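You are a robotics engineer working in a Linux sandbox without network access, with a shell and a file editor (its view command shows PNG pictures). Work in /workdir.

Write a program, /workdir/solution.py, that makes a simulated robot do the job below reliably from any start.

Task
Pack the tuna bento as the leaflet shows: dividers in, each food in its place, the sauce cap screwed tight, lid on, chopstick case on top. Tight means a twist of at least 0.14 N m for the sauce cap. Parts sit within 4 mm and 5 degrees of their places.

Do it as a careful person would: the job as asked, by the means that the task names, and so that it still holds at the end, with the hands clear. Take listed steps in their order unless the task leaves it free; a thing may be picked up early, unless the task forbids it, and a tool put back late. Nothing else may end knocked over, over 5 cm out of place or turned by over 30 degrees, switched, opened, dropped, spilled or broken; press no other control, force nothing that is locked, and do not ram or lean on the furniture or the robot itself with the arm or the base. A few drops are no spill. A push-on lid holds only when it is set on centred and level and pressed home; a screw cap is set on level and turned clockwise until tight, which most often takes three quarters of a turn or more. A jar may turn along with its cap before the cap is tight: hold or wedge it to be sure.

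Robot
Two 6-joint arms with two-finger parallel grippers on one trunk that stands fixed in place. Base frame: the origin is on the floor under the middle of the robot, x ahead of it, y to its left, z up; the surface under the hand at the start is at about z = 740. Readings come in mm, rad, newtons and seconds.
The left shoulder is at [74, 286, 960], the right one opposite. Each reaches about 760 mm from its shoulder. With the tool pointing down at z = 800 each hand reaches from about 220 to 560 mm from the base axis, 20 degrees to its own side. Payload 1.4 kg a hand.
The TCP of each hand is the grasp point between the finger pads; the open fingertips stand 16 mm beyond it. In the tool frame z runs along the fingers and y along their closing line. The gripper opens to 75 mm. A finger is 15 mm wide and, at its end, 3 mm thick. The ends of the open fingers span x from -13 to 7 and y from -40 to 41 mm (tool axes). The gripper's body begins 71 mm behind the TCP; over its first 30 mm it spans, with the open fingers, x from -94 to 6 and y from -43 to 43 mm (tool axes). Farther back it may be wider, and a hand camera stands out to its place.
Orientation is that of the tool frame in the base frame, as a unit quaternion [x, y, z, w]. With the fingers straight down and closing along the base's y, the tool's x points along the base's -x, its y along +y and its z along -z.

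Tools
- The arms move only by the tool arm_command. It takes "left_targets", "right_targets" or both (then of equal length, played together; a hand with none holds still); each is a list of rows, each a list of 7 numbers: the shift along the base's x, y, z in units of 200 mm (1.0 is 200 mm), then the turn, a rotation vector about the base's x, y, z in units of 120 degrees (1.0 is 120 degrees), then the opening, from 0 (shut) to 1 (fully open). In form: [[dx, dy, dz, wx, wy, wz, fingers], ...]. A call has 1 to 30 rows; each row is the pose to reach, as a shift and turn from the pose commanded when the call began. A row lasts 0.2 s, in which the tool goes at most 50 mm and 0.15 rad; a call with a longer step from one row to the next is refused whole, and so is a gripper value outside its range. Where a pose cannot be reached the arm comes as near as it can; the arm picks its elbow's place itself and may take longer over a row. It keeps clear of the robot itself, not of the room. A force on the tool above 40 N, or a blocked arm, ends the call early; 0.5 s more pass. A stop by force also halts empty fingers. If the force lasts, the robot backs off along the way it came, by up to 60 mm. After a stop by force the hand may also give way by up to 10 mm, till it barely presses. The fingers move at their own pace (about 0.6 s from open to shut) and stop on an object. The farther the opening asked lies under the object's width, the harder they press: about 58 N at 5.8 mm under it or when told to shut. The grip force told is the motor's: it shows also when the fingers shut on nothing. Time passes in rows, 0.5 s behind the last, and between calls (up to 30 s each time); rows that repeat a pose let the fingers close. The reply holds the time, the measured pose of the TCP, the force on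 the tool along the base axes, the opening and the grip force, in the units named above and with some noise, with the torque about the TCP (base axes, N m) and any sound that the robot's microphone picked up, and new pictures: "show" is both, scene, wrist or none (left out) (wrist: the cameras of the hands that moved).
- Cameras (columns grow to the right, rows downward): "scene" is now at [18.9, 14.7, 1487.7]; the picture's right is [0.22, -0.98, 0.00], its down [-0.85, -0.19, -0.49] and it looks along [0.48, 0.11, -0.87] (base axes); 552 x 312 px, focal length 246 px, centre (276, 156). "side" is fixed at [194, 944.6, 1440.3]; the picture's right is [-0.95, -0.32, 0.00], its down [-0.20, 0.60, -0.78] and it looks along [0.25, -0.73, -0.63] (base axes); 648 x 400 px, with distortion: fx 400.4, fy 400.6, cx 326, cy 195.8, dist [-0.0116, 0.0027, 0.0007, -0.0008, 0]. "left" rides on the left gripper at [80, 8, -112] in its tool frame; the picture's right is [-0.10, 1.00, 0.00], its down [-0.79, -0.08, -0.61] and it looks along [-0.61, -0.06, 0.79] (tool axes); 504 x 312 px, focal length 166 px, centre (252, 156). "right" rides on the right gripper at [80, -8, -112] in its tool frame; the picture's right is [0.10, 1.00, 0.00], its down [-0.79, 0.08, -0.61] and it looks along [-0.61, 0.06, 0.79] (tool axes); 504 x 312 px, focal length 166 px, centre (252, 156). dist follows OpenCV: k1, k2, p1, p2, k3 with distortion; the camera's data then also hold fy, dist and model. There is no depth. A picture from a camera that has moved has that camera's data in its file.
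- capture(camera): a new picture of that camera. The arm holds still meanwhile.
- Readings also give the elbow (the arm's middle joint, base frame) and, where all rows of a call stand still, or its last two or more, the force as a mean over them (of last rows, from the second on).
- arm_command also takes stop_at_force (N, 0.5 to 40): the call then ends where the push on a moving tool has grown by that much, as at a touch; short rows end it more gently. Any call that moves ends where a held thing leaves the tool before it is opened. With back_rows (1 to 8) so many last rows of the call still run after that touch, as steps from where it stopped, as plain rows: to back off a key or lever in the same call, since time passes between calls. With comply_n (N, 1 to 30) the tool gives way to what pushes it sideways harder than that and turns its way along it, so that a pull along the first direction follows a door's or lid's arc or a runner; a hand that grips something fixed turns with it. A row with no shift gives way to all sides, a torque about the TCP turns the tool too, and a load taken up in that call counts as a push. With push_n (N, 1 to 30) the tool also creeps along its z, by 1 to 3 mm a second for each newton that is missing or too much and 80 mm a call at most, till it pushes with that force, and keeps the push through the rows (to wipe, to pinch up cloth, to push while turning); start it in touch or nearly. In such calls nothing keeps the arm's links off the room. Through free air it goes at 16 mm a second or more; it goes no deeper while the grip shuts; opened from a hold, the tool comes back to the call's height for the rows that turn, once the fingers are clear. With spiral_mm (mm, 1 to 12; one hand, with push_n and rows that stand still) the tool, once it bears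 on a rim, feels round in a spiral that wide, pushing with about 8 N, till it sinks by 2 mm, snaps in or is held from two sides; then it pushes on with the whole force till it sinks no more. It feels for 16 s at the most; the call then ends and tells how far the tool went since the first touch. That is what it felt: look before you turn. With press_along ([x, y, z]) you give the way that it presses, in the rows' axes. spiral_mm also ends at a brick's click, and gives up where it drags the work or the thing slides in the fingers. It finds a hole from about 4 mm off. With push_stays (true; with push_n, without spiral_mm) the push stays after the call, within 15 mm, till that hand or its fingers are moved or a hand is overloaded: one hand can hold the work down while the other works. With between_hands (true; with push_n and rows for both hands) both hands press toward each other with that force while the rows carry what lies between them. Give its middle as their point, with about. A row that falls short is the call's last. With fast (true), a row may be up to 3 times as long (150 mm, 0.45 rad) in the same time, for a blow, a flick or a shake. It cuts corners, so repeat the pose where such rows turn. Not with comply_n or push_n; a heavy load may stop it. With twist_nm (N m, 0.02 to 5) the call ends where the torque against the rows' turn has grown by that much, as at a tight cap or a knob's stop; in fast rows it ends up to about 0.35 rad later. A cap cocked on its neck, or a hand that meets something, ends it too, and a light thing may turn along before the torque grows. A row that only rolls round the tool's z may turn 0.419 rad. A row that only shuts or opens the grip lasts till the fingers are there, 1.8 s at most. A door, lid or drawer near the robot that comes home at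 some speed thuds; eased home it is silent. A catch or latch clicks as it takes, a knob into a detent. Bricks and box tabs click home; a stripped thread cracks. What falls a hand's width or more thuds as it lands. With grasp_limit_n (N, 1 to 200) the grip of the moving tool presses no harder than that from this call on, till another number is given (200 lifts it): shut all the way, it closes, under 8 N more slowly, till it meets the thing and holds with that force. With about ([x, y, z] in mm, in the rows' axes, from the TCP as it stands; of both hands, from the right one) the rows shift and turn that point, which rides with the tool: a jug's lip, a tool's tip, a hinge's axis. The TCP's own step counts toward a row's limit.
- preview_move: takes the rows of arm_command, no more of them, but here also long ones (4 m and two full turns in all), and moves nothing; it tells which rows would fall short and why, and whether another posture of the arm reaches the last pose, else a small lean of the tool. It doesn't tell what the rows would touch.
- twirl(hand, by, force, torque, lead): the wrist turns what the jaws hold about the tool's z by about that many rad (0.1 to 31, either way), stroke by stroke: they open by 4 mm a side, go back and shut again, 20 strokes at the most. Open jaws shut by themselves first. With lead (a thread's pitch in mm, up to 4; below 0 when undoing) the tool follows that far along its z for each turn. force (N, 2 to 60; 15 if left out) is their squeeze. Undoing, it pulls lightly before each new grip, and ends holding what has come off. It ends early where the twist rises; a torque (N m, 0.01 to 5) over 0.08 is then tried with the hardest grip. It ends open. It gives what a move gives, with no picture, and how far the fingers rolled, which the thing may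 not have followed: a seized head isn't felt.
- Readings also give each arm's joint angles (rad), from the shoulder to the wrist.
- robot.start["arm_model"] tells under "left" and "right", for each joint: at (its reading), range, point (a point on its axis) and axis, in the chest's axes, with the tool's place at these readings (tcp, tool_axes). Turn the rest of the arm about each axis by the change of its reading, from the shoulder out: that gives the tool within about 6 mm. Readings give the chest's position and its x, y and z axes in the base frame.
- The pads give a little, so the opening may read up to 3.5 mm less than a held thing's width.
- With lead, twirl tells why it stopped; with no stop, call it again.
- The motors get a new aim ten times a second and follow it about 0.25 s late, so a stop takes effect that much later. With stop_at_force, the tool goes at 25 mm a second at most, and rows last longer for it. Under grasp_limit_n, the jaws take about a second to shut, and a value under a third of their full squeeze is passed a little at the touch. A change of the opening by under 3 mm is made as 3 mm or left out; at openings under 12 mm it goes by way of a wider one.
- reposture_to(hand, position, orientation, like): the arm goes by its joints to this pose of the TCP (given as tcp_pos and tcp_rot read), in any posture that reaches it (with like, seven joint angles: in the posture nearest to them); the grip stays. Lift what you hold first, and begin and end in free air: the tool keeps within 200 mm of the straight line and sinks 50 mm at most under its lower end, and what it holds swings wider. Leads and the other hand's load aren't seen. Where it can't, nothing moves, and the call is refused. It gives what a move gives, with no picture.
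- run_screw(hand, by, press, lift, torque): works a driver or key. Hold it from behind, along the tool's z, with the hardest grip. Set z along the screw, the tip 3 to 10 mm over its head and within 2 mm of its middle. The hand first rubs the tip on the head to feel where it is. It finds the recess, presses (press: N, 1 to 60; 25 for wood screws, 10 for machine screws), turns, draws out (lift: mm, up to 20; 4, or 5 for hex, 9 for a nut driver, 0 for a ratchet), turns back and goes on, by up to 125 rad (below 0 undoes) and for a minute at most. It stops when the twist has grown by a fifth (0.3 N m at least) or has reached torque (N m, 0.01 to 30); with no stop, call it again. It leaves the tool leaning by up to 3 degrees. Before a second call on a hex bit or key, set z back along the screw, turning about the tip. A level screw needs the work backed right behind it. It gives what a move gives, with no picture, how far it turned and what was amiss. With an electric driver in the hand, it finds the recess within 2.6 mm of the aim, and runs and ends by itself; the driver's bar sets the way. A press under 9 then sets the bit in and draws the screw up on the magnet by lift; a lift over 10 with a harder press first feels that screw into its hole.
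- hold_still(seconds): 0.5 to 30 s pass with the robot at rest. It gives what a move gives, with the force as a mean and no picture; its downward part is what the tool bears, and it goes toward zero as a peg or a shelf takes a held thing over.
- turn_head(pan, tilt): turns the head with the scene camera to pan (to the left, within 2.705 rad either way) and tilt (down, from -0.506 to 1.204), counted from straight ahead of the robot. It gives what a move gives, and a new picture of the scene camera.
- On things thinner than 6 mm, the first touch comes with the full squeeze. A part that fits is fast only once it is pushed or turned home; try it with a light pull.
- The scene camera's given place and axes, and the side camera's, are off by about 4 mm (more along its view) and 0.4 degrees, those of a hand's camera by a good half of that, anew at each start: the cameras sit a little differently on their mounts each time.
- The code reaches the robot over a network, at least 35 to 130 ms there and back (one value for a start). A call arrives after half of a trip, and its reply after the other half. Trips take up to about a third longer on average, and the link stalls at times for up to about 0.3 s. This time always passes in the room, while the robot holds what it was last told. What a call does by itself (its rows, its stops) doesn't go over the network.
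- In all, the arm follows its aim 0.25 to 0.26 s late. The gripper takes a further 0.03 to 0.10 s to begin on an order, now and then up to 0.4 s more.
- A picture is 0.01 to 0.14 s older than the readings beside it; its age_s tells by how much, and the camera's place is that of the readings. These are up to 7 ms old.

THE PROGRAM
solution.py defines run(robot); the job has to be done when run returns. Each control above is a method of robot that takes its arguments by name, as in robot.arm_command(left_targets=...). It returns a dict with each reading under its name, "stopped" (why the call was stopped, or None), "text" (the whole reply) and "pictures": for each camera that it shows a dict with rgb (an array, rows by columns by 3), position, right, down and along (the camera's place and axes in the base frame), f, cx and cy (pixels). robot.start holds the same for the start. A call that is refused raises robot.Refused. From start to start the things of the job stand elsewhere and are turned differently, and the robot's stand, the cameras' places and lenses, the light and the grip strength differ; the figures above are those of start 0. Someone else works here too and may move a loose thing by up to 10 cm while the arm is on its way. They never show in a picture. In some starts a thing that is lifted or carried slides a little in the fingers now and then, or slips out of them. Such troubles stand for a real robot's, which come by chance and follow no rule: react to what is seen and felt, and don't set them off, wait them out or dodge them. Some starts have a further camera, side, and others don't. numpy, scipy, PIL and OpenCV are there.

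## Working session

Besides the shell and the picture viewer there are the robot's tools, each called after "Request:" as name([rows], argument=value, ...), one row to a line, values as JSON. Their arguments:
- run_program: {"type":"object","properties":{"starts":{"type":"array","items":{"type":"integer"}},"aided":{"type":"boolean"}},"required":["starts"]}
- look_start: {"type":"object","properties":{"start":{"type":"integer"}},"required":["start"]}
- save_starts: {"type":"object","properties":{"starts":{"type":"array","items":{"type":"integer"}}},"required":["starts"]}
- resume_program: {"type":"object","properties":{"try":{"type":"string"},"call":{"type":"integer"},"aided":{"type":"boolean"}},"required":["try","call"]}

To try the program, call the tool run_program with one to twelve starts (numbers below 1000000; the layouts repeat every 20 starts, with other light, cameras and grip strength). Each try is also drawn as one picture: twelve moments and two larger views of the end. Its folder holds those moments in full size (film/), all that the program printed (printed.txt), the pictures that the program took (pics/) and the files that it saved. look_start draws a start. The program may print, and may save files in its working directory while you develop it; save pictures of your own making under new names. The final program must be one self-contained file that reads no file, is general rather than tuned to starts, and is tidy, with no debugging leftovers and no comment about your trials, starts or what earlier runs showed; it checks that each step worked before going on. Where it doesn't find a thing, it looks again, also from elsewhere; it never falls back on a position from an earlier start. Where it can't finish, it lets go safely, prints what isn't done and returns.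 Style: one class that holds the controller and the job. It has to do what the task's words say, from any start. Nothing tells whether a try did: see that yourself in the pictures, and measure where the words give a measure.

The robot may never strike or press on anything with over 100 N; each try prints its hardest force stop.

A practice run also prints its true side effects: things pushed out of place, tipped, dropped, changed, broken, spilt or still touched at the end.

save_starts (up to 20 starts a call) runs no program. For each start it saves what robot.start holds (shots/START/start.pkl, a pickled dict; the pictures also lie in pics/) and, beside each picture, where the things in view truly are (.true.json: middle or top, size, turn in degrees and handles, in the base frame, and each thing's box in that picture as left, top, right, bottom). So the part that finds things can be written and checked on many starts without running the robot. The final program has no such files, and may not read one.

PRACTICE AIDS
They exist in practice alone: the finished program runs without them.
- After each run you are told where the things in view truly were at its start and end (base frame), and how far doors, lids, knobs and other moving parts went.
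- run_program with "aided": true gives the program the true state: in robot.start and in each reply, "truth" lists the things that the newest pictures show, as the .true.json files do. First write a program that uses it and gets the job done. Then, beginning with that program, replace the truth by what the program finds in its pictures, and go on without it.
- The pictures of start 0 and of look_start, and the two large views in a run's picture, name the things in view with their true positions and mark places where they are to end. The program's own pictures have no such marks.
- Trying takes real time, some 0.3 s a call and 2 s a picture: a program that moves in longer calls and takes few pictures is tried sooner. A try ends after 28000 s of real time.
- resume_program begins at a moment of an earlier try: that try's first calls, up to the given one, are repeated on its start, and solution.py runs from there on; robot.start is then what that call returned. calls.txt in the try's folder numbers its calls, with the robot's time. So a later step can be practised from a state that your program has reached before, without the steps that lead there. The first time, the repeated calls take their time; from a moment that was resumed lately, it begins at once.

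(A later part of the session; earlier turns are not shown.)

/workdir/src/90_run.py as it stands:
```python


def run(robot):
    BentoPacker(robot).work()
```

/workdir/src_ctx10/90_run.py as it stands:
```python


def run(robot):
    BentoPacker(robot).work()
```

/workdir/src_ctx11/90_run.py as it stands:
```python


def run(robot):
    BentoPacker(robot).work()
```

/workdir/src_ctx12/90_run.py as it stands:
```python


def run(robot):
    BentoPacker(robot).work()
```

Request:
run_program(starts=[16,36,56,76], aided=true)

```text
start 16: the program ran to its end; ended at 234 s after 94 calls; force stops 0; side effects: none; picture: runs/035_start16/film.png
truly, at the start (base frame, mm): bento box middle [520.0, 48.0, 777.0], turned -112.0 degrees; long divider middle [343.0, 20.0, 767.0], turned -90.0 degrees; bento lid middle [396.0, 412.0, 761.0], turned -96.0 degrees; short divider middle [305.0, 20.0, 767.0], turned -90.0 degrees; short divider middle [267.0, 20.0, 767.0], turned -90.0 degrees; rice ball middle [562.0, -166.0, 764.0], turned -125.0 degrees; omelette slice middle [480.0, -277.0, 761.0], turned 84.0 degrees; cucumber roll middle [442.0, -201.0, 762.0], turned -15.0 degrees; rice ball middle [589.0, -358.0, 760.0], turned -62.0 degrees; omelette slice middle [510.0, -365.0, 761.0], turned -90.0 degrees; cucumber roll middle [258.0, -274.0, 762.0], turned -25.0 degrees; seared tuna slice middle [228.0, -378.0, 751.0], turned -179.0 degrees; seared tuna slice middle [421.0, -321.0, 758.0], turned -69.0 degrees; seared tuna slice middle [405.0, -375.0, 758.0], turned -65.0 degrees; bean cup middle [225.0, -215.0, 758.0], turned 17.0 degrees; ginger cup middle [346.0, -155.0, 763.0], turned 117.0 degrees
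truly, at the end (base frame, mm): bento box middle [520.0, 48.0, 777.0], turned -112.0 degrees; long divider middle [343.0, 20.0, 767.0], turned -90.0 degrees; bento lid middle [396.0, 412.0, 761.0], turned -96.0 degrees; short divider middle [305.0, 20.0, 767.0], turned -90.0 degrees; short divider middle [267.0, 20.0, 767.0], turned -90.0 degrees; rice ball middle [562.0, -166.0, 764.0], turned -125.0 degrees; omelette slice middle [480.0, -277.0, 761.0], turned 84.0 degrees; cucumber roll middle [442.0, -201.0, 762.0], turned -15.0 degrees; rice ball middle [589.0, -358.0, 760.0], turned -62.0 degrees; omelette slice middle [510.0, -365.0, 761.0], turned -90.0 degrees; cucumber roll middle [258.0, -274.0, 762.0], turned -25.0 degrees; seared tuna slice middle [228.0, -378.0, 751.0], turned -179.0 degrees; seared tuna slice middle [421.0, -321.0, 758.0], turned -69.0 degrees; seared tuna slice middle [405.0, -375.0, 758.0], turned -65.0 degrees; bean cup middle [225.0, -215.0, 758.0], turned 17.0 degrees; ginger cup middle [346.0, -155.0, 763.0], turned 117.0 degrees
[94] t=234 done survey  real 170 cpu 23

start 36: the program ran to its end; ended at 243 s after 96 calls; force stops 0; side effects: none; picture: runs/035_start36/film.png
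truly, at the start (base frame, mm): bento box middle [520.0, 48.0, 777.0], turned -112.0 degrees; long divider middle [343.0, 20.0, 767.0], turned -90.0 degrees; bento lid middle [396.0, 412.0, 761.0], turned -96.0 degrees; short divider middle [305.0, 20.0, 767.0], turned -90.0 degrees; short divider middle [267.0, 20.0, 767.0], turned -90.0 degrees; rice ball middle [562.0, -166.0, 764.0], turned -125.0 degrees; omelette slice middle [480.0, -277.0, 761.0], turned 84.0 degrees; cucumber roll middle [442.0, -201.0, 762.0], turned -15.0 degrees; rice ball middle [589.0, -358.0, 760.0], turned -62.0 degrees; omelette slice middle [510.0, -365.0, 761.0], turned -90.0 degrees; cucumber roll middle [258.0, -274.0, 762.0], turned -25.0 degrees; seared tuna slice middle [228.0, -378.0, 751.0], turned -179.0 degrees; seared tuna slice middle [421.0, -321.0, 758.0], turned -69.0 degrees; seared tuna slice middle [405.0, -375.0, 758.0], turned -65.0 degrees; bean cup middle [225.0, -215.0, 758.0], turned 17.0 degrees; ginger cup middle [346.0, -155.0, 763.0], turned 117.0 degrees
truly, at the end (base frame, mm): bento box middle [520.0, 48.0, 777.0], turned -112.0 degrees; long divider middle [343.0, 20.0, 767.0], turned -90.0 degrees; bento lid middle [396.0, 412.0, 761.0], turned -96.0 degrees; short divider middle [305.0, 20.0, 767.0], turned -90.0 degrees; short divider middle [267.0, 20.0, 767.0], turned -90.0 degrees; rice ball middle [562.0, -166.0, 764.0], turned -125.0 degrees; omelette slice middle [480.0, -277.0, 761.0], turned 84.0 degrees; cucumber roll middle [442.0, -201.0, 762.0], turned -15.0 degrees; rice ball middle [589.0, -358.0, 760.0], turned -62.0 degrees; omelette slice middle [510.0, -365.0, 761.0], turned -90.0 degrees; cucumber roll middle [258.0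, -274.0, 762.0], turned -25.0 degrees; seared tuna slice middle [228.0, -378.0, 751.0], turned -179.0 degrees; seared tuna slice middle [421.0, -321.0, 758.0], turned -69.0 degrees; seared tuna slice middle [405.0, -375.0, 758.0], turned -65.0 degrees; bean cup middle [225.0, -215.0, 758.0], turned 17.0 degrees; ginger cup middle [346.0, -155.0, 763.0], turned 117.0 degrees
[96] t=242 done survey  real 176 cpu 24

start 56: the program ran to its end; ended at 237 s after 95 calls; force stops 0; side effects: none; picture: runs/035_start56/film.png
truly, at the start (base frame, mm): bento box middle [520.0, 48.0, 777.0], turned -112.0 degrees; long divider middle [343.0, 20.0, 767.0], turned -90.0 degrees; bento lid middle [396.0, 412.0, 761.0], turned -96.0 degrees; short divider middle [305.0, 20.0, 767.0], turned -90.0 degrees; short divider middle [267.0, 20.0, 767.0], turned -90.0 degrees; rice ball middle [562.0, -166.0, 764.0], turned -125.0 degrees; omelette slice middle [480.0, -277.0, 761.0], turned 84.0 degrees; cucumber roll middle [442.0, -201.0, 762.0], turned -15.0 degrees; rice ball middle [589.0, -358.0, 760.0], turned -62.0 degrees; omelette slice middle [510.0, -365.0, 761.0], turned -90.0 degrees; cucumber roll middle [258.0, -274.0, 762.0], turned -25.0 degrees; seared tuna slice middle [228.0, -378.0, 751.0], turned -179.0 degrees; seared tuna slice middle [421.0, -321.0, 758.0], turned -69.0 degrees; seared tuna slice middle [405.0, -375.0, 758.0], turned -65.0 degrees; bean cup middle [225.0, -215.0, 758.0], turned 17.0 degrees; ginger cup middle [346.0, -155.0, 763.0], turned 117.0 degrees
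truly, at the end (base frame, mm): bento box middle [520.0, 48.0, 777.0], turned -112.0 degrees; long divider middle [343.0, 20.0, 767.0], turned -90.0 degrees; bento lid middle [396.0, 412.0, 761.0], turned -96.0 degrees; short divider middle [305.0, 20.0, 767.0], turned -90.0 degrees; short divider middle [267.0, 20.0, 767.0], turned -90.0 degrees; rice ball middle [562.0, -166.0, 764.0], turned -125.0 degrees; omelette slice middle [480.0, -277.0, 761.0], turned 84.0 degrees; cucumber roll middle [442.0, -201.0, 762.0], turned -15.0 degrees; rice ball middle [589.0, -358.0, 760.0], turned -62.0 degrees; omelette slice middle [510.0, -365.0, 761.0], turned -90.0 degrees; cucumber roll middle [258.0, -274.0, 762.0], turned -25.0 degrees; seared tuna slice middle [228.0, -378.0, 751.0], turned -179.0 degrees; seared tuna slice middle [421.0, -321.0, 758.0], turned -69.0 degrees; seared tuna slice middle [405.0, -375.0, 758.0], turned -65.0 degrees; bean cup middle [225.0, -215.0, 758.0], turned 17.0 degrees; ginger cup middle [346.0, -155.0, 763.0], turned 117.0 degrees
[95] t=237 done survey  real 173 cpu 23

start 76: the program ran to its end; ended at 229 s after 94 calls; force stops 0; side effects: none; picture: runs/035_start76/film.png
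truly, at the start (base frame, mm): bento box middle [520.0, 48.0, 777.0], turned -112.0 degrees; long divider middle [343.0, 20.0, 767.0], turned -90.0 degrees; bento lid middle [396.0, 412.0, 761.0], turned -96.0 degrees; short divider middle [305.0, 20.0, 767.0], turned -90.0 degrees; short divider middle [267.0, 20.0, 767.0], turned -90.0 degrees; rice ball middle [562.0, -166.0, 764.0], turned -125.0 degrees; omelette slice middle [480.0, -277.0, 761.0], turned 84.0 degrees; cucumber roll middle [442.0, -201.0, 762.0], turned -15.0 degrees; rice ball middle [589.0, -358.0, 760.0], turned -62.0 degrees; omelette slice middle [510.0, -365.0, 761.0], turned -90.0 degrees; cucumber roll middle [258.0, -274.0, 762.0], turned -25.0 degrees; seared tuna slice middle [228.0, -378.0, 751.0], turned -179.0 degrees; seared tuna slice middle [421.0, -321.0, 758.0], turned -69.0 degrees; seared tuna slice middle [405.0, -375.0, 758.0], turned -65.0 degrees; bean cup middle [225.0, -215.0, 758.0], turned 17.0 degrees; ginger cup middle [346.0, -155.0, 763.0], turned 117.0 degrees
truly, at the end (base frame, mm): bento box middle [520.0, 48.0, 777.0], turned -112.0 degrees; long divider middle [343.0, 20.0, 767.0], turned -90.0 degrees; bento lid middle [396.0, 412.0, 761.0], turned -96.0 degrees; short divider middle [305.0, 20.0, 767.0], turned -90.0 degrees; short divider middle [267.0, 20.0, 767.0], turned -90.0 degrees; rice ball middle [562.0, -166.0, 764.0], turned -125.0 degrees; omelette slice middle [480.0, -277.0, 761.0], turned 84.0 degrees; cucumber roll middle [442.0, -201.0, 762.0], turned -15.0 degrees; rice ball middle [589.0, -358.0, 760.0], turned -62.0 degrees; omelette slice middle [510.0, -365.0, 761.0], turned -90.0 degrees; cucumber roll middle [258.0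, -274.0, 762.0], turned -25.0 degrees; seared tuna slice middle [228.0, -378.0, 751.0], turned -179.0 degrees; seared tuna slice middle [421.0, -321.0, 758.0], turned -69.0 degrees; seared tuna slice middle [405.0, -375.0, 758.0], turned -65.0 degrees; bean cup middle [225.0, -215.0, 758.0], turned 17.0 degrees; ginger cup middle [346.0, -155.0, 763.0], turned 117.0 degrees
[94] t=229 done survey  real 168 cpu 24
```

```bash
cd /workdir; ls; ls runs | tail -20; wc -l src/*; cat build.sh
```

```text
__pycache__
build.sh
ctl.py
dev.py
exp
geo.py
harness.py
kin.py
lg.sh
lib.py
mk.sh
mock.py
mont.py
pics
runs
sb.sh
shots
solution.py
src
src_ctx10
src_ctx11
src_ctx12
src_ctx4
src_ctx5
src_ctx6
src_ctx7
src_ctx8
src_ctx9
start0
summ.py
tmp
up.py
033_start1
033_start10
033_start2
033_start3
033_start6
033_start7
033_start8
033_start9
034_start1
034_start13
034_start15
034_start17
034_start18
034_start6
034_start7
034_start9
035_start16
035_start36
035_start56
035_start76
    75 src/00_head.py
   101 src/05_arm.py
   159 src/10_shapes.py
   272 src/15_vision.py
    55 src/16_room.py
    67 src/17_match.py
    90 src/18_grips.py
   171 src/20_class.py
   169 src/25_track.py
   266 src/27_find.py
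   138 src/30_plan.py
   386 src/35_hands.py
   543 src/40_job.py
     4 src/90_run.py
  2496 total
#!/bin/bash
# ./build.sh            -> final solution.py ; ./build.sh exp/NAME.py -> solution.py with dev harness
cd /workdir; cat src/[0-8]*.py > lib.py
if [ -z "$1" ]; then cat lib.py src/90_run.py > solution.py
elif [ "$1" != lib ]; then (echo "import os; os.environ['OMP_NUM_THREADS']=os.environ['OPENBLAS_NUM_THREADS']='1'"; cat lib.py harness.py "$1") > solution.py; fi
```

```bash
cd /workdir; cat src/10_shapes* src/15_vision*
```

```text
# ---------------------------------------------------------------- shapes

# Colour of each material as brightness, red over green and green over blue (see colour_features, times 100):
# means, spreads and the three correlations.
COLOURS = {
    'board': (0, 3.4, 7.6, 16, 0.7, 0.9, -0.4, -0.3, 0.6),
    'table': (-24, 8.3, 10.1, 18, 1.3, 1.2, -0.6, -0.35, 0.7),
    'floor': (-115, 17, 9, 25, 4, 2, -0.3, -0.2, 0.8),
    'grey': (-45, 0, 0.5, 35, 1.3, 2, -0.2, -0.2, 0.6),
    'red': (-77, 52, 4, 28, 7, 1.2, -0.65, 0, 0.26),
    'black': (-130, 1.5, 6, 40, 2, 4, 0, -0.5, 0.4),
    'brown': (-115, 10, 6, 30, 4.5, 3, -0.7, -0.4, 0.3),
    'flesh': (-45, 28, -0.7, 22, 7, 1.3, -0.85, 0.4, -0.5),
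    'fat': (15, 6, 3.3, 20, 1.8, 1.3, -0.5, -0.3, 0),
    'crust': (-75, 10, 11, 30, 2.8, 2.8, -0.7, -0.8, 0.7),
    'yellow': (-3, 5.5, 21, 26, 2.4, 3.5, -0.78, -0.2, 0.5),
    'white': (15, 0, 2, 22, 0.9, 1.5, -0.37, -0.59, -0.1),
    'green': (-41, -9.7, 19, 30, 4.6, 7, 0.3, -0.41, -0.9),
    'pink': (-10, 11, 0.7, 28, 2.1, 1.5, -0.57, -0.31, -0.16),
}
# Glossy materials mirror what is around them, and so may look like any of several others.
GLOSSY = {'lacquer': ('red', 'flesh', 'pink'), 'lacquer side': ('red', 'flesh', 'brown', 'floor', 'crust'),
          'black lacquer': ('black', 'grey'), 'rice': ('white', 'grey'),
          'glazed flesh': ('flesh', 'pink'), 'glazed fat': ('fat', 'white'),
          'seared': ('crust', 'brown', 'floor'), 'dark gloss': ('brown', 'floor'), 'glare': ('black', 'grey', 'white')}
MATERIALS = list(COLOURS) + list(GLOSSY) + ['sauce', 'mirror', 'lining', 'ridge']


def solid(rings, place=np.eye(4), traced=None, posts=slice(None)):
    """Faces and edges of a stack of rounded rectangles.

    A ring is (half x, half y, corner radius, z, material up to the next ring).  traced names the rings
    whose edges are to be looked for, and posts the bands between them whose upright edges are; all, if left out.
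    """
    angle = (np.arange(4)[:, None] + np.linspace(0, 1, 7)).ravel() * np.pi / 2
    corner = np.repeat([[1, 1], [-1, 1], [-1, -1], [1, -1]], 7, 0)
    rim = np.c_[np.cos(angle), np.sin(angle)]
    nodes = np.array([carry(place, np.c_[corner * [x - r, y - r] + r * rim, np.full(28, z)])
                      for x, y, r, z, _ in rings])
    after = np.roll(nodes, -1, 1)
    faces = np.stack([nodes[:-1], after[:-1], after[1:], nodes[1:]], 2).reshape(-1, 4, 3)
    index = np.arange(len(faces)).reshape(-1, 28)
    area = norm(np.cross(faces[:, 2] - faces[:, 0], faces[:, 3] - faces[:, 1]), axis=1) / 2
    pairs = [(nodes[k, j], after[k, j], index[k - 1, j], index[k, j])
             for k in traced or range(1, len(rings) - 1) for j in range(28)]
    for k, band in list(enumerate(index))[posts]:
        wide = [j for j in range(28) if area[band[j]] > 1e-6]
        pairs += [(nodes[k, j], nodes[k + 1, j], band[before], band[j]) for before, j in zip(np.roll(wide, 1), wide)]
    pairs = [pair for pair in pairs if area[list(pair[2:])].min() > 1e-6]
    return SimpleNamespace(faces=faces, area=area, ends=np.array([pair[:2] for pair in pairs]).reshape(-1, 2, 3),
                           sides=np.array([pair[2:] for pair in pairs], int).reshape(-1, 2),
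                           material=np.repeat([MATERIALS.index(ring[4]) for ring in rings[:-1]], 28))


def block(x, y, r, z, material, place=np.eye(4), bevel=0.0):
    """A block of one material about its middle, by its half sizes."""
    wall = [(x, y, r, -z, material), (x, y, r, z - bevel, material)]
    top = [(x - bevel, y - bevel, max(r - bevel, 0), z, material)] if bevel else []
    return solid([(0, 0, 0, -z, material)] + wall + top + [(0, 0, 0, z, material)], place)


def disc(*profile, **edges):
    return solid([(r, r, r, z, material) for r, z, material in profile], **edges)


def shape(solids, half, period, boxes=None, count=360, lined=False, panes=(), sharp=False, brim=None):
    """A thing's looks and bulk.  period is the turn about z after which it looks the same (0: any turn);
    boxes, as (middle, half sizes), stand for it where it hides or blocks something; panes block but don't hide.
    Behind the edges of a lined shape lies its own lining; those of a sharp one show mostly by contrast.
    brim is the height of the outline that it shows from above, if that isn't its top."""
    start = np.cumsum([0] + [len(part.faces) for part in solids])
    faces, area, material = (np.concatenate([getattr(part, key) for part in solids])
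                             for key in ('faces', 'area', 'material'))
    normal = unit(np.cross(faces[:, 2] - faces[:, 0], faces[:, 3] - faces[:, 1]))
    pick = np.searchsorted(np.cumsum(area), (np.arange(count) + 0.5) / count * area.sum())
    u, v = (np.arange(count) * np.array([[0.7549], [0.5698]]) % 1)[..., None]
    a, b, c, d = np.moveaxis(faces[pick], 1, 0)
    near, far = norm(b - a, axis=1, keepdims=True), norm(c - d, axis=1, keepdims=True)
    v = v * (near + far) / (near + np.sqrt(near**2 + v * (far**2 - near**2)) + 1e-9)
    return SimpleNamespace(
        half=np.array(half, float), period=period, lined=lined, small=max(half) < 50, sharp=sharp or max(half) < 50,
        boxes=np.array(boxes or [((0, 0, 0), half)], float), panes=np.array(panes, float), brim=brim or half[2],
        normal=normal, middle=faces.mean(1), material=material, ends=np.concatenate([part.ends for part in solids]),
        sides=np.concatenate([part.sides + first for part, first in zip(solids, start)]),
        points=(1 - v) * (a + u * (b - a)) + v * (d + u * (c - d)), face=pick, patch=area.sum() / count)


def frame_boxes(x, y, wall, low, high):
    z, half = (low + high) / 2, (high - low) / 2
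    return ([((0, side * (y - wall / 2), z), (x, wall / 2, half)) for side in (-1, 1)]
            + [((side * (x - wall / 2), 0, z), (wall / 2, y, half)) for side in (-1, 1)])


def cup(material):
    return shape([disc((0, -13, material), (16.3, -13, material), (17.5, 13, material), (0, 13, material))],
                 (17.5, 17.5, 13), 0)


def divider(x, y=0, top='lacquer'):
    return solid([(0, 0, 0, -17, top), (x, 2.5, 0, -17, 'lacquer side'), (x, 2.5, 0, 17, top), (0, 0, 0, 17, top)],
                 shift(y=y), traced=[2])


def open_box(*dividers):
    """The box, with the tops of the dividers (half x, half y, x) that stand in it."""
    rings = [(123.5, 88, 3, -27.5, 'black'), (123.5, 88, 3, 27.5, 'black'), (118.9, 83.5, 0, 27.5, 'red'),
             (118.9, 83.5, 0, -17.5, 'lining'), (0, 0, 0, -17.5, 'lining')]
    ridges = [solid([(x, y, 0, 16, 'lining'), (x, y, 0, 16.5, 'ridge'), (0, 0, 0, 16.5, 'ridge')], shift(at), posts=slice(0))
              for x, y, at in dividers]
    return shape([solid(rings, traced=[2], posts=slice(0))] + ridges, (123.5, 88, 27.5), np.pi,
                 frame_boxes(123.5, 88, 4, -27.5, 27.5) + [((0, 0, -22.5), (123.5, 88, 5))], 900, True)


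def lid(z=0.0):
    """The lid alone or, at its height z over the box's middle, the closed box."""
    rings = [(118.6, 83.1, 0, -11), (118.6, 83.1, 0, -5), (123.5, 88, 0, -5), (123.5, 88, 0, -1), (113.7, 78.2, 0, -1)]
    frame = solid([ring + ('black lacquer',) for ring in rings], shift(z=z), traced=[2, 3], posts=slice(0))
    rails = [((0, y, z + 5), (44.5, 1.8, 6)) for y in (-14.7, 14.7)]
    return shape([frame] + [block(x, y, 0, up, 'black lacquer', shift(*middle)) for middle, (x, y, up) in rails],
                 (123.5, 88, 27.5 if z else 11), np.pi, frame_boxes(123.5, 88, 10, -27.5 if z else -8, z - 1) + rails, 900,
                 panes=[((0, 0, z - 6), (118, 83, 5))], sharp=True)


def rice_ball():
    end = [(0, 0, 0, 24), (7, 6, 5, 24), (12, 11, 8, 22), (14.7, 13.7, 9.5, 18), (15.5, 14.5, 10, 12),
           (14.8, 13.8, 10, 5)]
    rings = [(x, y, r, -z) for x, y, r, z in end] + end[::-1]
    return shape([solid([ring + ('black' if k == 5 else 'rice',) for k, ring in enumerate(rings)],
                        turn(0, np.pi / 2))], (15.5, 24, 14.5), np.pi, brim=4)


FLOOR_Z, LID_Z = -17.5, 32.5
SHAPES = {
    'box': open_box(),
    'divided box': open_box((117.5, 2.5, 0), (2.5, 82, -40.2), (2.5, 82, 40.2)),
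    'lid': lid(),
    'closed box': lid(LID_Z),
    'long divider': shape([divider(117.5)], (117.5, 2.5, 17), np.pi),
    'short divider': shape([divider(82)], (82, 2.5, 17), np.pi),
    'rack': shape([divider(x, y, 'lacquer side') for x, y in ((117.5, 38), (82, 0), (82, -38))], (117.5, 40, 17),
                  2 * np.pi, count=900),
    'tuna': shape([solid([(0, 0, 0, -8, 'seared'), (11, 22, 2, -8, 'seared'), (11, 22, 2, 8, 'glazed fat'),
                          (7.5, 18.5, 0.5, 8, 'glazed flesh'), (0, 0, 0, 8, 'glazed flesh')])], (11, 22, 8), np.pi),
    'omelette': shape([block(13, 21, 5, 11, 'yellow', bevel=1.5)], (13, 21, 11), np.pi),
    'rice ball': rice_ball(),
    'roll': shape([disc((0, -12, 'black'), (16, -12, 'black'), (16, 12, 'white'), (5.5, 12, 'green'), (0, 12, 'green'))],
                  (16, 16, 12), 0),
    'bean cup': cup('green'),
    'ginger cup': cup('pink'),
    'pot': shape([disc((0, -14.5, 'mirror'), (17.8, -14.5, 'mirror'), (17.8, 5, 'mirror'), (15.8, 14.5, 'mirror'),
                       posts=slice(2)),
                  disc((15.8, 8, 'mirror'), (15.8, 14.5, 'sauce'), (0, 14.5, 'sauce'))], (18, 18, 14.5), 0),
    'closed pot': shape([disc((0, -16.8, 'mirror'), (17.8, -16.8, 'mirror'), (17.8, 7.2, 'yellow'), (19.4, 7.2, 'yellow'),
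                              (19.4, 16.8, 'yellow'), (0, 16.8, 'yellow'), traced=[1, 3, 4])], (19.4, 19.4, 16.8), 0),
    'cap': shape([block(19.4, 19.4, 19.4, 4.8, 'yellow')], (19.4, 19.4, 4.8), 0),
    'case': shape([block(100, 11, 2, 9, 'lacquer', bevel=1.5)], (100, 11, 9), np.pi, sharp=True),
}


# ---------------------------------------------------------------- pictures

LEVELS = 44
CELL = 3.0
OPPONENT = np.array([[0.7, -0.7, 0], [0.4, 0.4, -0.8], [0.23, 0.23, 0.23]], np.float32)


def colour_features(rgb):
    total = rgb.sum(-1) + 30
    return 100 * np.stack([np.log(total / 480), (rgb[..., 0] - rgb[..., 1]) / total,
                           (rgb[..., 1] - rgb[..., 2]) / total], -1)


def colour_table():
    """For each material and colour bin: from 1 (looks like it) to -1 (looks like something else)."""
    level = (np.arange(LEVELS) + 0.5)**2 * 400 / LEVELS**2
    features = colour_features(np.c_[tuple(grid(level, level, level))])
    fits = []
    for values in COLOURS.values():
        mean, spread, (ya, yb, ab) = np.reshape(values, (3, 3))
        cov = np.outer(spread, spread) * [[1, ya, yb], [ya, 1, ab], [yb, ab, 1]] + np.diag([0, 0.4, 0.4])
        away = features - mean
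        fits.append(-4 * np.log1p((away @ inv(cov) * away).sum(1) / 5) - np.log(np.linalg.det(cov)) / 2)
    fits = np.array(fits)
    rivals = [np.delete(fits, k, 0).max(0).clip(-13) for k in range(len(fits))]
    table = np.clip((fits - rivals + 1.2) / 2.5, -1, 1).astype(np.float32)
    glossy = [table[[MATERIALS.index(name) for name in names]].max(0) for names in GLOSSY.values()]
    red, dark, glare = glossy[0], glossy[-2], np.minimum(glossy[-1], 0.1)
    return np.r_[table, glossy, [np.maximum(dark, glare), 0.6 * dark.clip(0), *[np.maximum(red, glare)] * 2]]


LIKENESS = colour_table()


def board_balance(pixels):
    """Gains that give the board its usual hue, from pixels most of which show it; None if they are too few."""
    pixels = pixels[(pixels[:, 1] > 50) & (pixels[:, 0] < 252)] + 1.0
    hue = pixels / pixels[:, 1:2] / [1.105, 1, 0.765]
    hue = hue[(abs(hue[:, 0] - 1) < 0.2) & (abs(hue[:, 2] - 1) < 0.25)]
    if len(hue) < 150:
        return None
    return 1 / np.median(hue[hue[:, 0] < np.quantile(hue[:, 0], 0.25) + 0.04], 0)


def make_view(picture):
    pose = shift(*picture['position'])
    pose[:3, :3] = Rotation.from_matrix(np.c_[picture['right'], picture['down'], picture['along']]).as_matrix()
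    return SimpleNamespace(pose=pose, hand=None, f=picture['f'], centre=np.array([picture['cx'], picture['cy']]) - 0.5,
                           bins=picture['rgb'].reshape(-1, 3), free=np.ones(picture['rgb'].shape[:2], np.uint8))


def develop(view, rgb, gains):
    """Evens out light and colour cast, and sorts the pixels into colour bins."""
    rgb = rgb.astype(np.float32) * (gains * 105 / rgb.mean()).astype(np.float32)
    level = np.minimum(np.sqrt(cv2.GaussianBlur(rgb, (0, 0), 0.5) / 400) * LEVELS, LEVELS - 1).astype(np.int32)
    view.bins = level.reshape(-1, 3) @ np.array([LEVELS**2, LEVELS, 1], np.int32)
    view.colour = cv2.GaussianBlur(rgb @ OPPONENT.T, (0, 0), 0.6)


def project(view, points):
    """Pixels of points given in the camera's frame."""
    return points[..., :2] / np.maximum(points[..., 2:], 1) * view.f + view.centre


def look_up(view, pixels):
    """Colour bins at these pixels, and whether the pixels show the room rather than the hand."""
    rows, columns = view.free.shape
    u, v = np.moveaxis((pixels + 0.5).astype(np.int32), -1, 0)
    inside = (u > 0) & (u < columns - 1) & (v > 0) & (v < rows - 1)
    index = np.where(inside, v * columns + u, 0)
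    return view.bins[index], inside & (view.free.ravel()[index] > 0)


def mask_hand(view, opening):
    """Marks the pixels that the view's own fingers and gripper cover."""
    to_camera = inv(CAMERA_MOUNT[view.hand])
    parts = [finger[(finger[:, 2] <= top) & (finger[:, 2] >= top - 30)]
             for finger in finger_points(opening, 6) for top in (16, -2, -26, -44)]
    for part in parts + [np.c_[tuple(grid([-94, 8], [-48, 48], [-69, -101]))]]:
        hull = cv2.convexHull(project(view, carry(to_camera, part)).round().astype(np.int32))
        cv2.fillConvexPoly(view.free, hull, 0)
        cv2.polylines(view.free, [hull], True, 0, 7)


def hidden(eye, points, blocks):
    """Which points lie behind one of the blocks, which are (inverse poses, half sizes)."""
    into, half = blocks
    if not len(half):
        return np.zeros(len(points), bool)
    start = carry(into, eye[None])
    ray = carry(into, points) - start + 1e-9
    enter, leave = (-np.sign(ray) * half[:, None] - start) / ray, (np.sign(ray) * half[:, None] - start) / ray
    enter, leave = enter.max(-1), leave.min(-1)
    return ((enter < leave) & (enter > 0) & (enter < 1 - 2.5 / norm(ray, axis=-1))).any(0)


def behind_wall(shape, pose, points):
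    """Which of a lined shape's points its own walls hide."""
    walls = shape.boxes[:None if shape.lined else 0]
    return hidden(inv(pose)[:3, 3], points, (shift(*-walls[:, 0].T), walls[:, 1] - 1))


def agreement(view, shape, poses, blocks):
    """How many pixels speak for each pose less those against it, and how many pixels the shape covers in view.

    poses and blocks are in the camera's frame; what is hidden is judged at the first pose.
    """
    points = carry(poses[0], shape.points)
    keep = (shape.normal[shape.face] @ poses[0, :3, :3].T * unit(points)).sum(1) < 0.45
    keep[keep] = ~hidden(np.zeros(3), points[keep], blocks)
    keep &= ~behind_wall(shape, poses[0], shape.points)
    poses, face = poses.astype(np.float32), shape.face[keep]
    points = carry(poses, shape.points[keep].astype(np.float32))
    normals = shape.normal[face].astype(np.float32) @ np.swapaxes(poses[:, :3, :3], 1, 2)
    bins, seen = look_up(view, project(view, points))
    cover = np.maximum(-np.einsum('pnk,pnk->pn', normals, points), 0) / np.maximum(points[..., 2], 30)**3
    cover = cover * (seen & (points[..., 2] > 30)) * shape.patch * view.f**2
    return (cover * LIKENESS[shape.material[face], bins]).sum(1), cover.sum(1)


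def search(view, shape, pose, cov, blocks, rng, rounds=5, count=160):
    """The pose near this one (camera frame; cov in the shape's own) that the colours speak for most.

    Returns the pose, the agreeing area in square mm and the share of the visible area that agrees.
    """
    def rate(steps):
        return np.array(agreement(view, shape, pose @ twist(steps), blocks)) * (max(pose[2, 3], 30) / view.f)**2

    size = 4 * np.prod(np.sort(shape.half)[1:])
    root = np.linalg.cholesky(cov + 1e-10 * np.eye(6))
    mean, spread = np.zeros(6), 1.3 * np.eye(6)
    for _ in range(rounds):
        draws = np.vstack([mean, mean + rng.standard_normal((count, 6)) @ spread.T])
        merit = 40 * rate(draws @ root.T)[0] / size - (draws**2).sum(1) / 2
        best = draws[np.argsort(-merit)[:count // 10]]
        mean = np.average(best, 0, np.linspace(1, 0.1, len(best)))
        spread = np.linalg.cholesky(np.cov(best.T) + 0.1 * spread @ spread.T)
    area, cover = rate((root @ mean)[None])[:, 0]
    return pose @ twist(root @ mean), area, area / max(cover, 0.15 * size)


def edge_points(view, shape, pose, blocks):
    """Points along the edges that show at this pose, their normals in the picture, and the faces on either side."""
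    facing = ((inv(pose)[:3, 3] - shape.middle) * shape.normal).sum(1) > 0
    sides = np.where(facing[shape.sides[:, :1]], shape.sides, shape.sides[:, ::-1])
    crease = facing[sides[:, 1]] | shape.lined
    shows = facing[sides[:, 0]] & (~crease | (np.diff(shape.material[sides])[:, 0] != 0))
    length = np.cumsum(norm(shape.ends[:, 1] - shape.ends[:, 0], axis=1) * shows)
    count = int(np.clip(length[-1] / 2, 2, 240))
    along = (np.arange(count) + 0.5) / count * length[-1]
    edge = np.searchsorted(length, along)
    tangent = unit(shape.ends[edge, 1] - shape.ends[edge, 0])
    points = shape.ends[edge, 1] - tangent * (length[edge] - along)[:, None]
    seen = carry(pose, points)
    pixels = project(view, seen)
    normal = unit(project(view, carry(pose, points + tangent)) - pixels)[:, ::-1] * [1, -1]
    inward = project(view, carry(pose, points + unit(shape.middle[sides[edge, 0]] - points))) - pixels
    normal *= -np.sign((inward * normal).sum(1, keepdims=True))
    keep = look_up(view, pixels)[1] & (seen[:, 2] > 30) & ~hidden(np.zeros(3), seen, blocks)
    keep &= ~behind_wall(shape, pose, points)
    return points[keep], pixels[keep], normal[keep], shape.material[sides[edge[keep]]], crease[edge[keep]]


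def find_edges(view, shape, pixels, normal, materials, crease, reach, sharp=False):
    """Offset of the picture's edge along each normal, and its weight.

    The materials' likeness tells roughly where the edge is; the steepest change of colour tells exactly.
    With sharp, any strong change of colour counts too: shade and mirroring disguise the materials.
    A ridge is lighter than what lies beside it, and a lining begins where the picture turns red.
    """
    steps = np.arange(-reach - 3, reach + 3.01, 0.5)
    line = (pixels[:, None] + normal[:, None] * steps[:, None]).astype(np.float32)
    bins, seen = look_up(view, line)
    colour = cv2.remap(view.colour, line[..., 0], line[..., 1], cv2.INTER_CUBIC, borderMode=cv2.BORDER_REPLICATE)
    belongs = np.where(crease[:, None], (LIKENESS[materials[:, :1], bins] - LIKENESS[materials[:, 1:], bins]) / 2,
                       LIKENESS[np.unique(shape.material)[:, None, None], bins].max(0))
    drop = sum(belongs[:, 6 - k:len(steps) - 6 - k] - belongs[:, 6 + k:len(steps) - 6 + k] for k in (1, 2, 3, 4)) / 8
    if sharp:
        contrast = norm(colour[:, 3:-9] - colour[:, 9:-3], axis=2) / (colour[:, 6:-6, 2] + 15)
        drop = np.maximum(drop, 0.3 * drop) + 0.7 * np.tanh(contrast / 0.4)
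    ridge = (materials == MATERIALS.index('ridge')) @ [1, -1]
    light = np.log(colour[..., 2].clip(0) + 15) * ridge[:, None]
    drop = np.where(ridge[:, None], np.tanh((light[:, 3:-9] - light[:, 9:-3]) / 0.3), drop)
    rows = np.arange(len(pixels))[:, None]
    rough = (drop * (1 - 0.3 * (steps[6:-6] / reach)**2)).argmax(1)[:, None] + 6
    near = colour[rows, rough + np.arange(-6, 7)]
    change = near[:, 2:5].sum(1) - near[:, 8:11].sum(1)
    if shape.lined:
        change = np.where(ridge[:, None], ridge[:, None] * [0, 0.5, 1], [-1, 0, 0])
    profile = (near * unit(change)[:, None]).sum(-1)
    slope = profile[:, :-4] - profile[:, 4:]
    peak = slope[:, 1:-1].argmax(1)[:, None] + 1
    before, top, after = slope[rows, peak + [-1, 0, 1]].T
    offset = steps[rough + peak - 4][:, 0] + (before - after) / 4 / np.minimum(before - 2 * top + after, -1e-3)
    good = (top > 4) & (top >= np.maximum(before, after)) & seen[rows, rough + [-3, 3]].all(1)
    good &= drop[rows, rough - 6][:, 0] > 0.25
    return np.where(good, offset, 0), good / (0.3 + abs(ridge) + 5 / np.maximum(top, 1))**2


def fit_edges(view, shape, pose, cov, blocks, reaches=(4, 3, 2, 2)):
    """Fits the shape's edges, starting from a pose (camera frame) that is known within cov.

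    Returns the pose that the edges alone ask for, its information matrix and the share of edge points found.
    A seventh unknown takes up how much blur widens the outline.
    """
    prior = np.zeros((7, 7))
    prior[:6, :6], prior[6, 6] = inv(cov + 1e-8 * np.eye(6)), 1 / 0.45**2
    state = np.zeros(7)
    for reach in reaches:
        now = pose @ twist(state[:6])
        points, pixels, normal, materials, crease = edge_points(view, shape, now, blocks)
        if len(points) < 12:
            return pose, np.zeros((6, 6)), 0.0
        offset, weight = find_edges(view, shape, pixels, normal, materials, crease, reach, shape.sharp)
        seen = carry(now, points)
        pull = np.c_[normal, -(normal * seen[:, :2]).sum(1) / seen[:, 2]] * view.f / seen[:, 2:] @ now[:3, :3]
        slopes = np.c_[pull, np.cross(points, pull), ~crease | shape.lined]
        wanted = offset + slopes[:, :6] @ state[:6]
        for _ in range(4):
            miss = wanted - slopes @ state
            weighted = slopes.T * weight * min(1, 60 / len(points)) / (1 + (miss / (0.25 * reach))**2)
            info, force = weighted @ slopes, weighted @ wanted
            state = np.linalg.solve(info + prior, force)
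    hits, across = (weight > 0) & (abs(wanted - slopes @ state) < 0.9), abs(pull[:, 0]) > abs(pull[:, 1])
    share = min([hits.mean()] + [1.4 * hits[some].mean() for some in (across, ~across) if shape.lined and some.sum() > 25])
    blur = info[:6, 6] / (info[6, 6] + prior[6, 6])
    info, force = info[:6, :6] - np.outer(blur, info[6, :6]), force[:6] - blur * force[6]
    return pose @ twist(np.linalg.solve(info + 1e-3 * prior[:6, :6], force + 1e-3 * prior[:6, :6] @ state[:6])), \
        info, share


def centre_on(view, shape, pose):
    """Centres the outline of a thing's top on the bright patch that a view from straight above shows there.

    Shade makes the patch smaller than the top, so all sides may lie inward by the same unknown amount.
    Returns the pose (camera frame) and the contrast at the outline.
    """
    x, y, _ = shape.half
    side, sign, along = grid(np.arange(4) * np.pi / 2, [-1, 1], np.linspace(0.3, 0.68, 6) * bool(shape.period))
    angle = side if shape.period else np.arange(48) * np.pi / 24
    normal = np.c_[np.cos(angle), np.sin(angle)]
    points = (normal + (sign * along)[:, None] * normal[:, ::-1]) * [x, y]
    levers = np.c_[normal, points[:, 0] * normal[:, 1] - points[:, 1] * normal[:, 0], -np.ones(48)]
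    steps, green = np.arange(-14, 12, 0.25), view.colour @ inv(OPPONENT)[1]
    lines = np.dstack([points[:, None] + normal[:, None] * steps[:, None], np.full((48, len(steps)), shape.brim)])
    for span in (6, 1.5):
        pixels = project(view, carry(pose, lines)).astype(np.float32)
        light = cv2.remap(green, pixels[..., 0], pixels[..., 1], cv2.INTER_CUBIC, borderMode=cv2.BORDER_REPLICATE)
        fall = np.tanh((np.roll(light, 4, 1) - np.roll(light, -4, 1)) / (1.2 * np.quantile(light[:, 40:56], 0.85) + 20))
        shifts = np.linspace(-span, span, 13)
        moves = np.c_[tuple(grid(shifts, shifts, shifts[::2] / 40 * bool(shape.period), np.arange(-0.5, 2.6, 0.5)))]
        scores = fall[np.arange(48), np.rint((moves @ levers.T - steps[0]) * 4).astype(int).clip(0, len(steps) - 1)].mean(1)
        dx, dy, yaw, _ = np.average(moves, 0, np.exp((scores - scores.max()) / 0.012))
        pose = pose @ shift(dx, dy) @ turn(2, yaw)
    return pose, scores.max()



def lengthwise(view, shape, pose):
    """How far along its length a divider lies from this pose, by where its top ceases to differ from what lies on
    either side of it.  It is 0 unless the camera is over one end, and that shows clearly."""
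    eye, steps = inv(pose)[:3, 3], np.arange(-24, 25)
    lines = np.c_[tuple(grid(np.sign(eye[0]) * (shape.half[0] + steps), [-6, 0, 6], shape.half[2]))].reshape(-1, 3, 3)
    pixels = project(view, carry(pose, lines)).astype(np.float32)
    if unit(eye - lines)[..., 2].min() < 0.85 or eye[2] > 220 or not look_up(view, pixels[:36])[1].all():
        return 0
    colour = cv2.remap(view.colour, pixels[..., 0], pixels[..., 1], cv2.INTER_LINEAR, borderMode=cv2.BORDER_REPLICATE)
    contrast = norm(np.diff(colour, axis=1), axis=2).min(1)
    top = np.clip(contrast / (0.45 * np.median(contrast[:12]) + 3) - 1, -0.7, 0.7)
    last = np.argmax(np.cumsum(top)[4:-5]) + 4
    return np.sign(eye[0]) * steps[last] * (min(top[:last + 1].mean(), -top[last + 1:].mean()) > 0.4)
```

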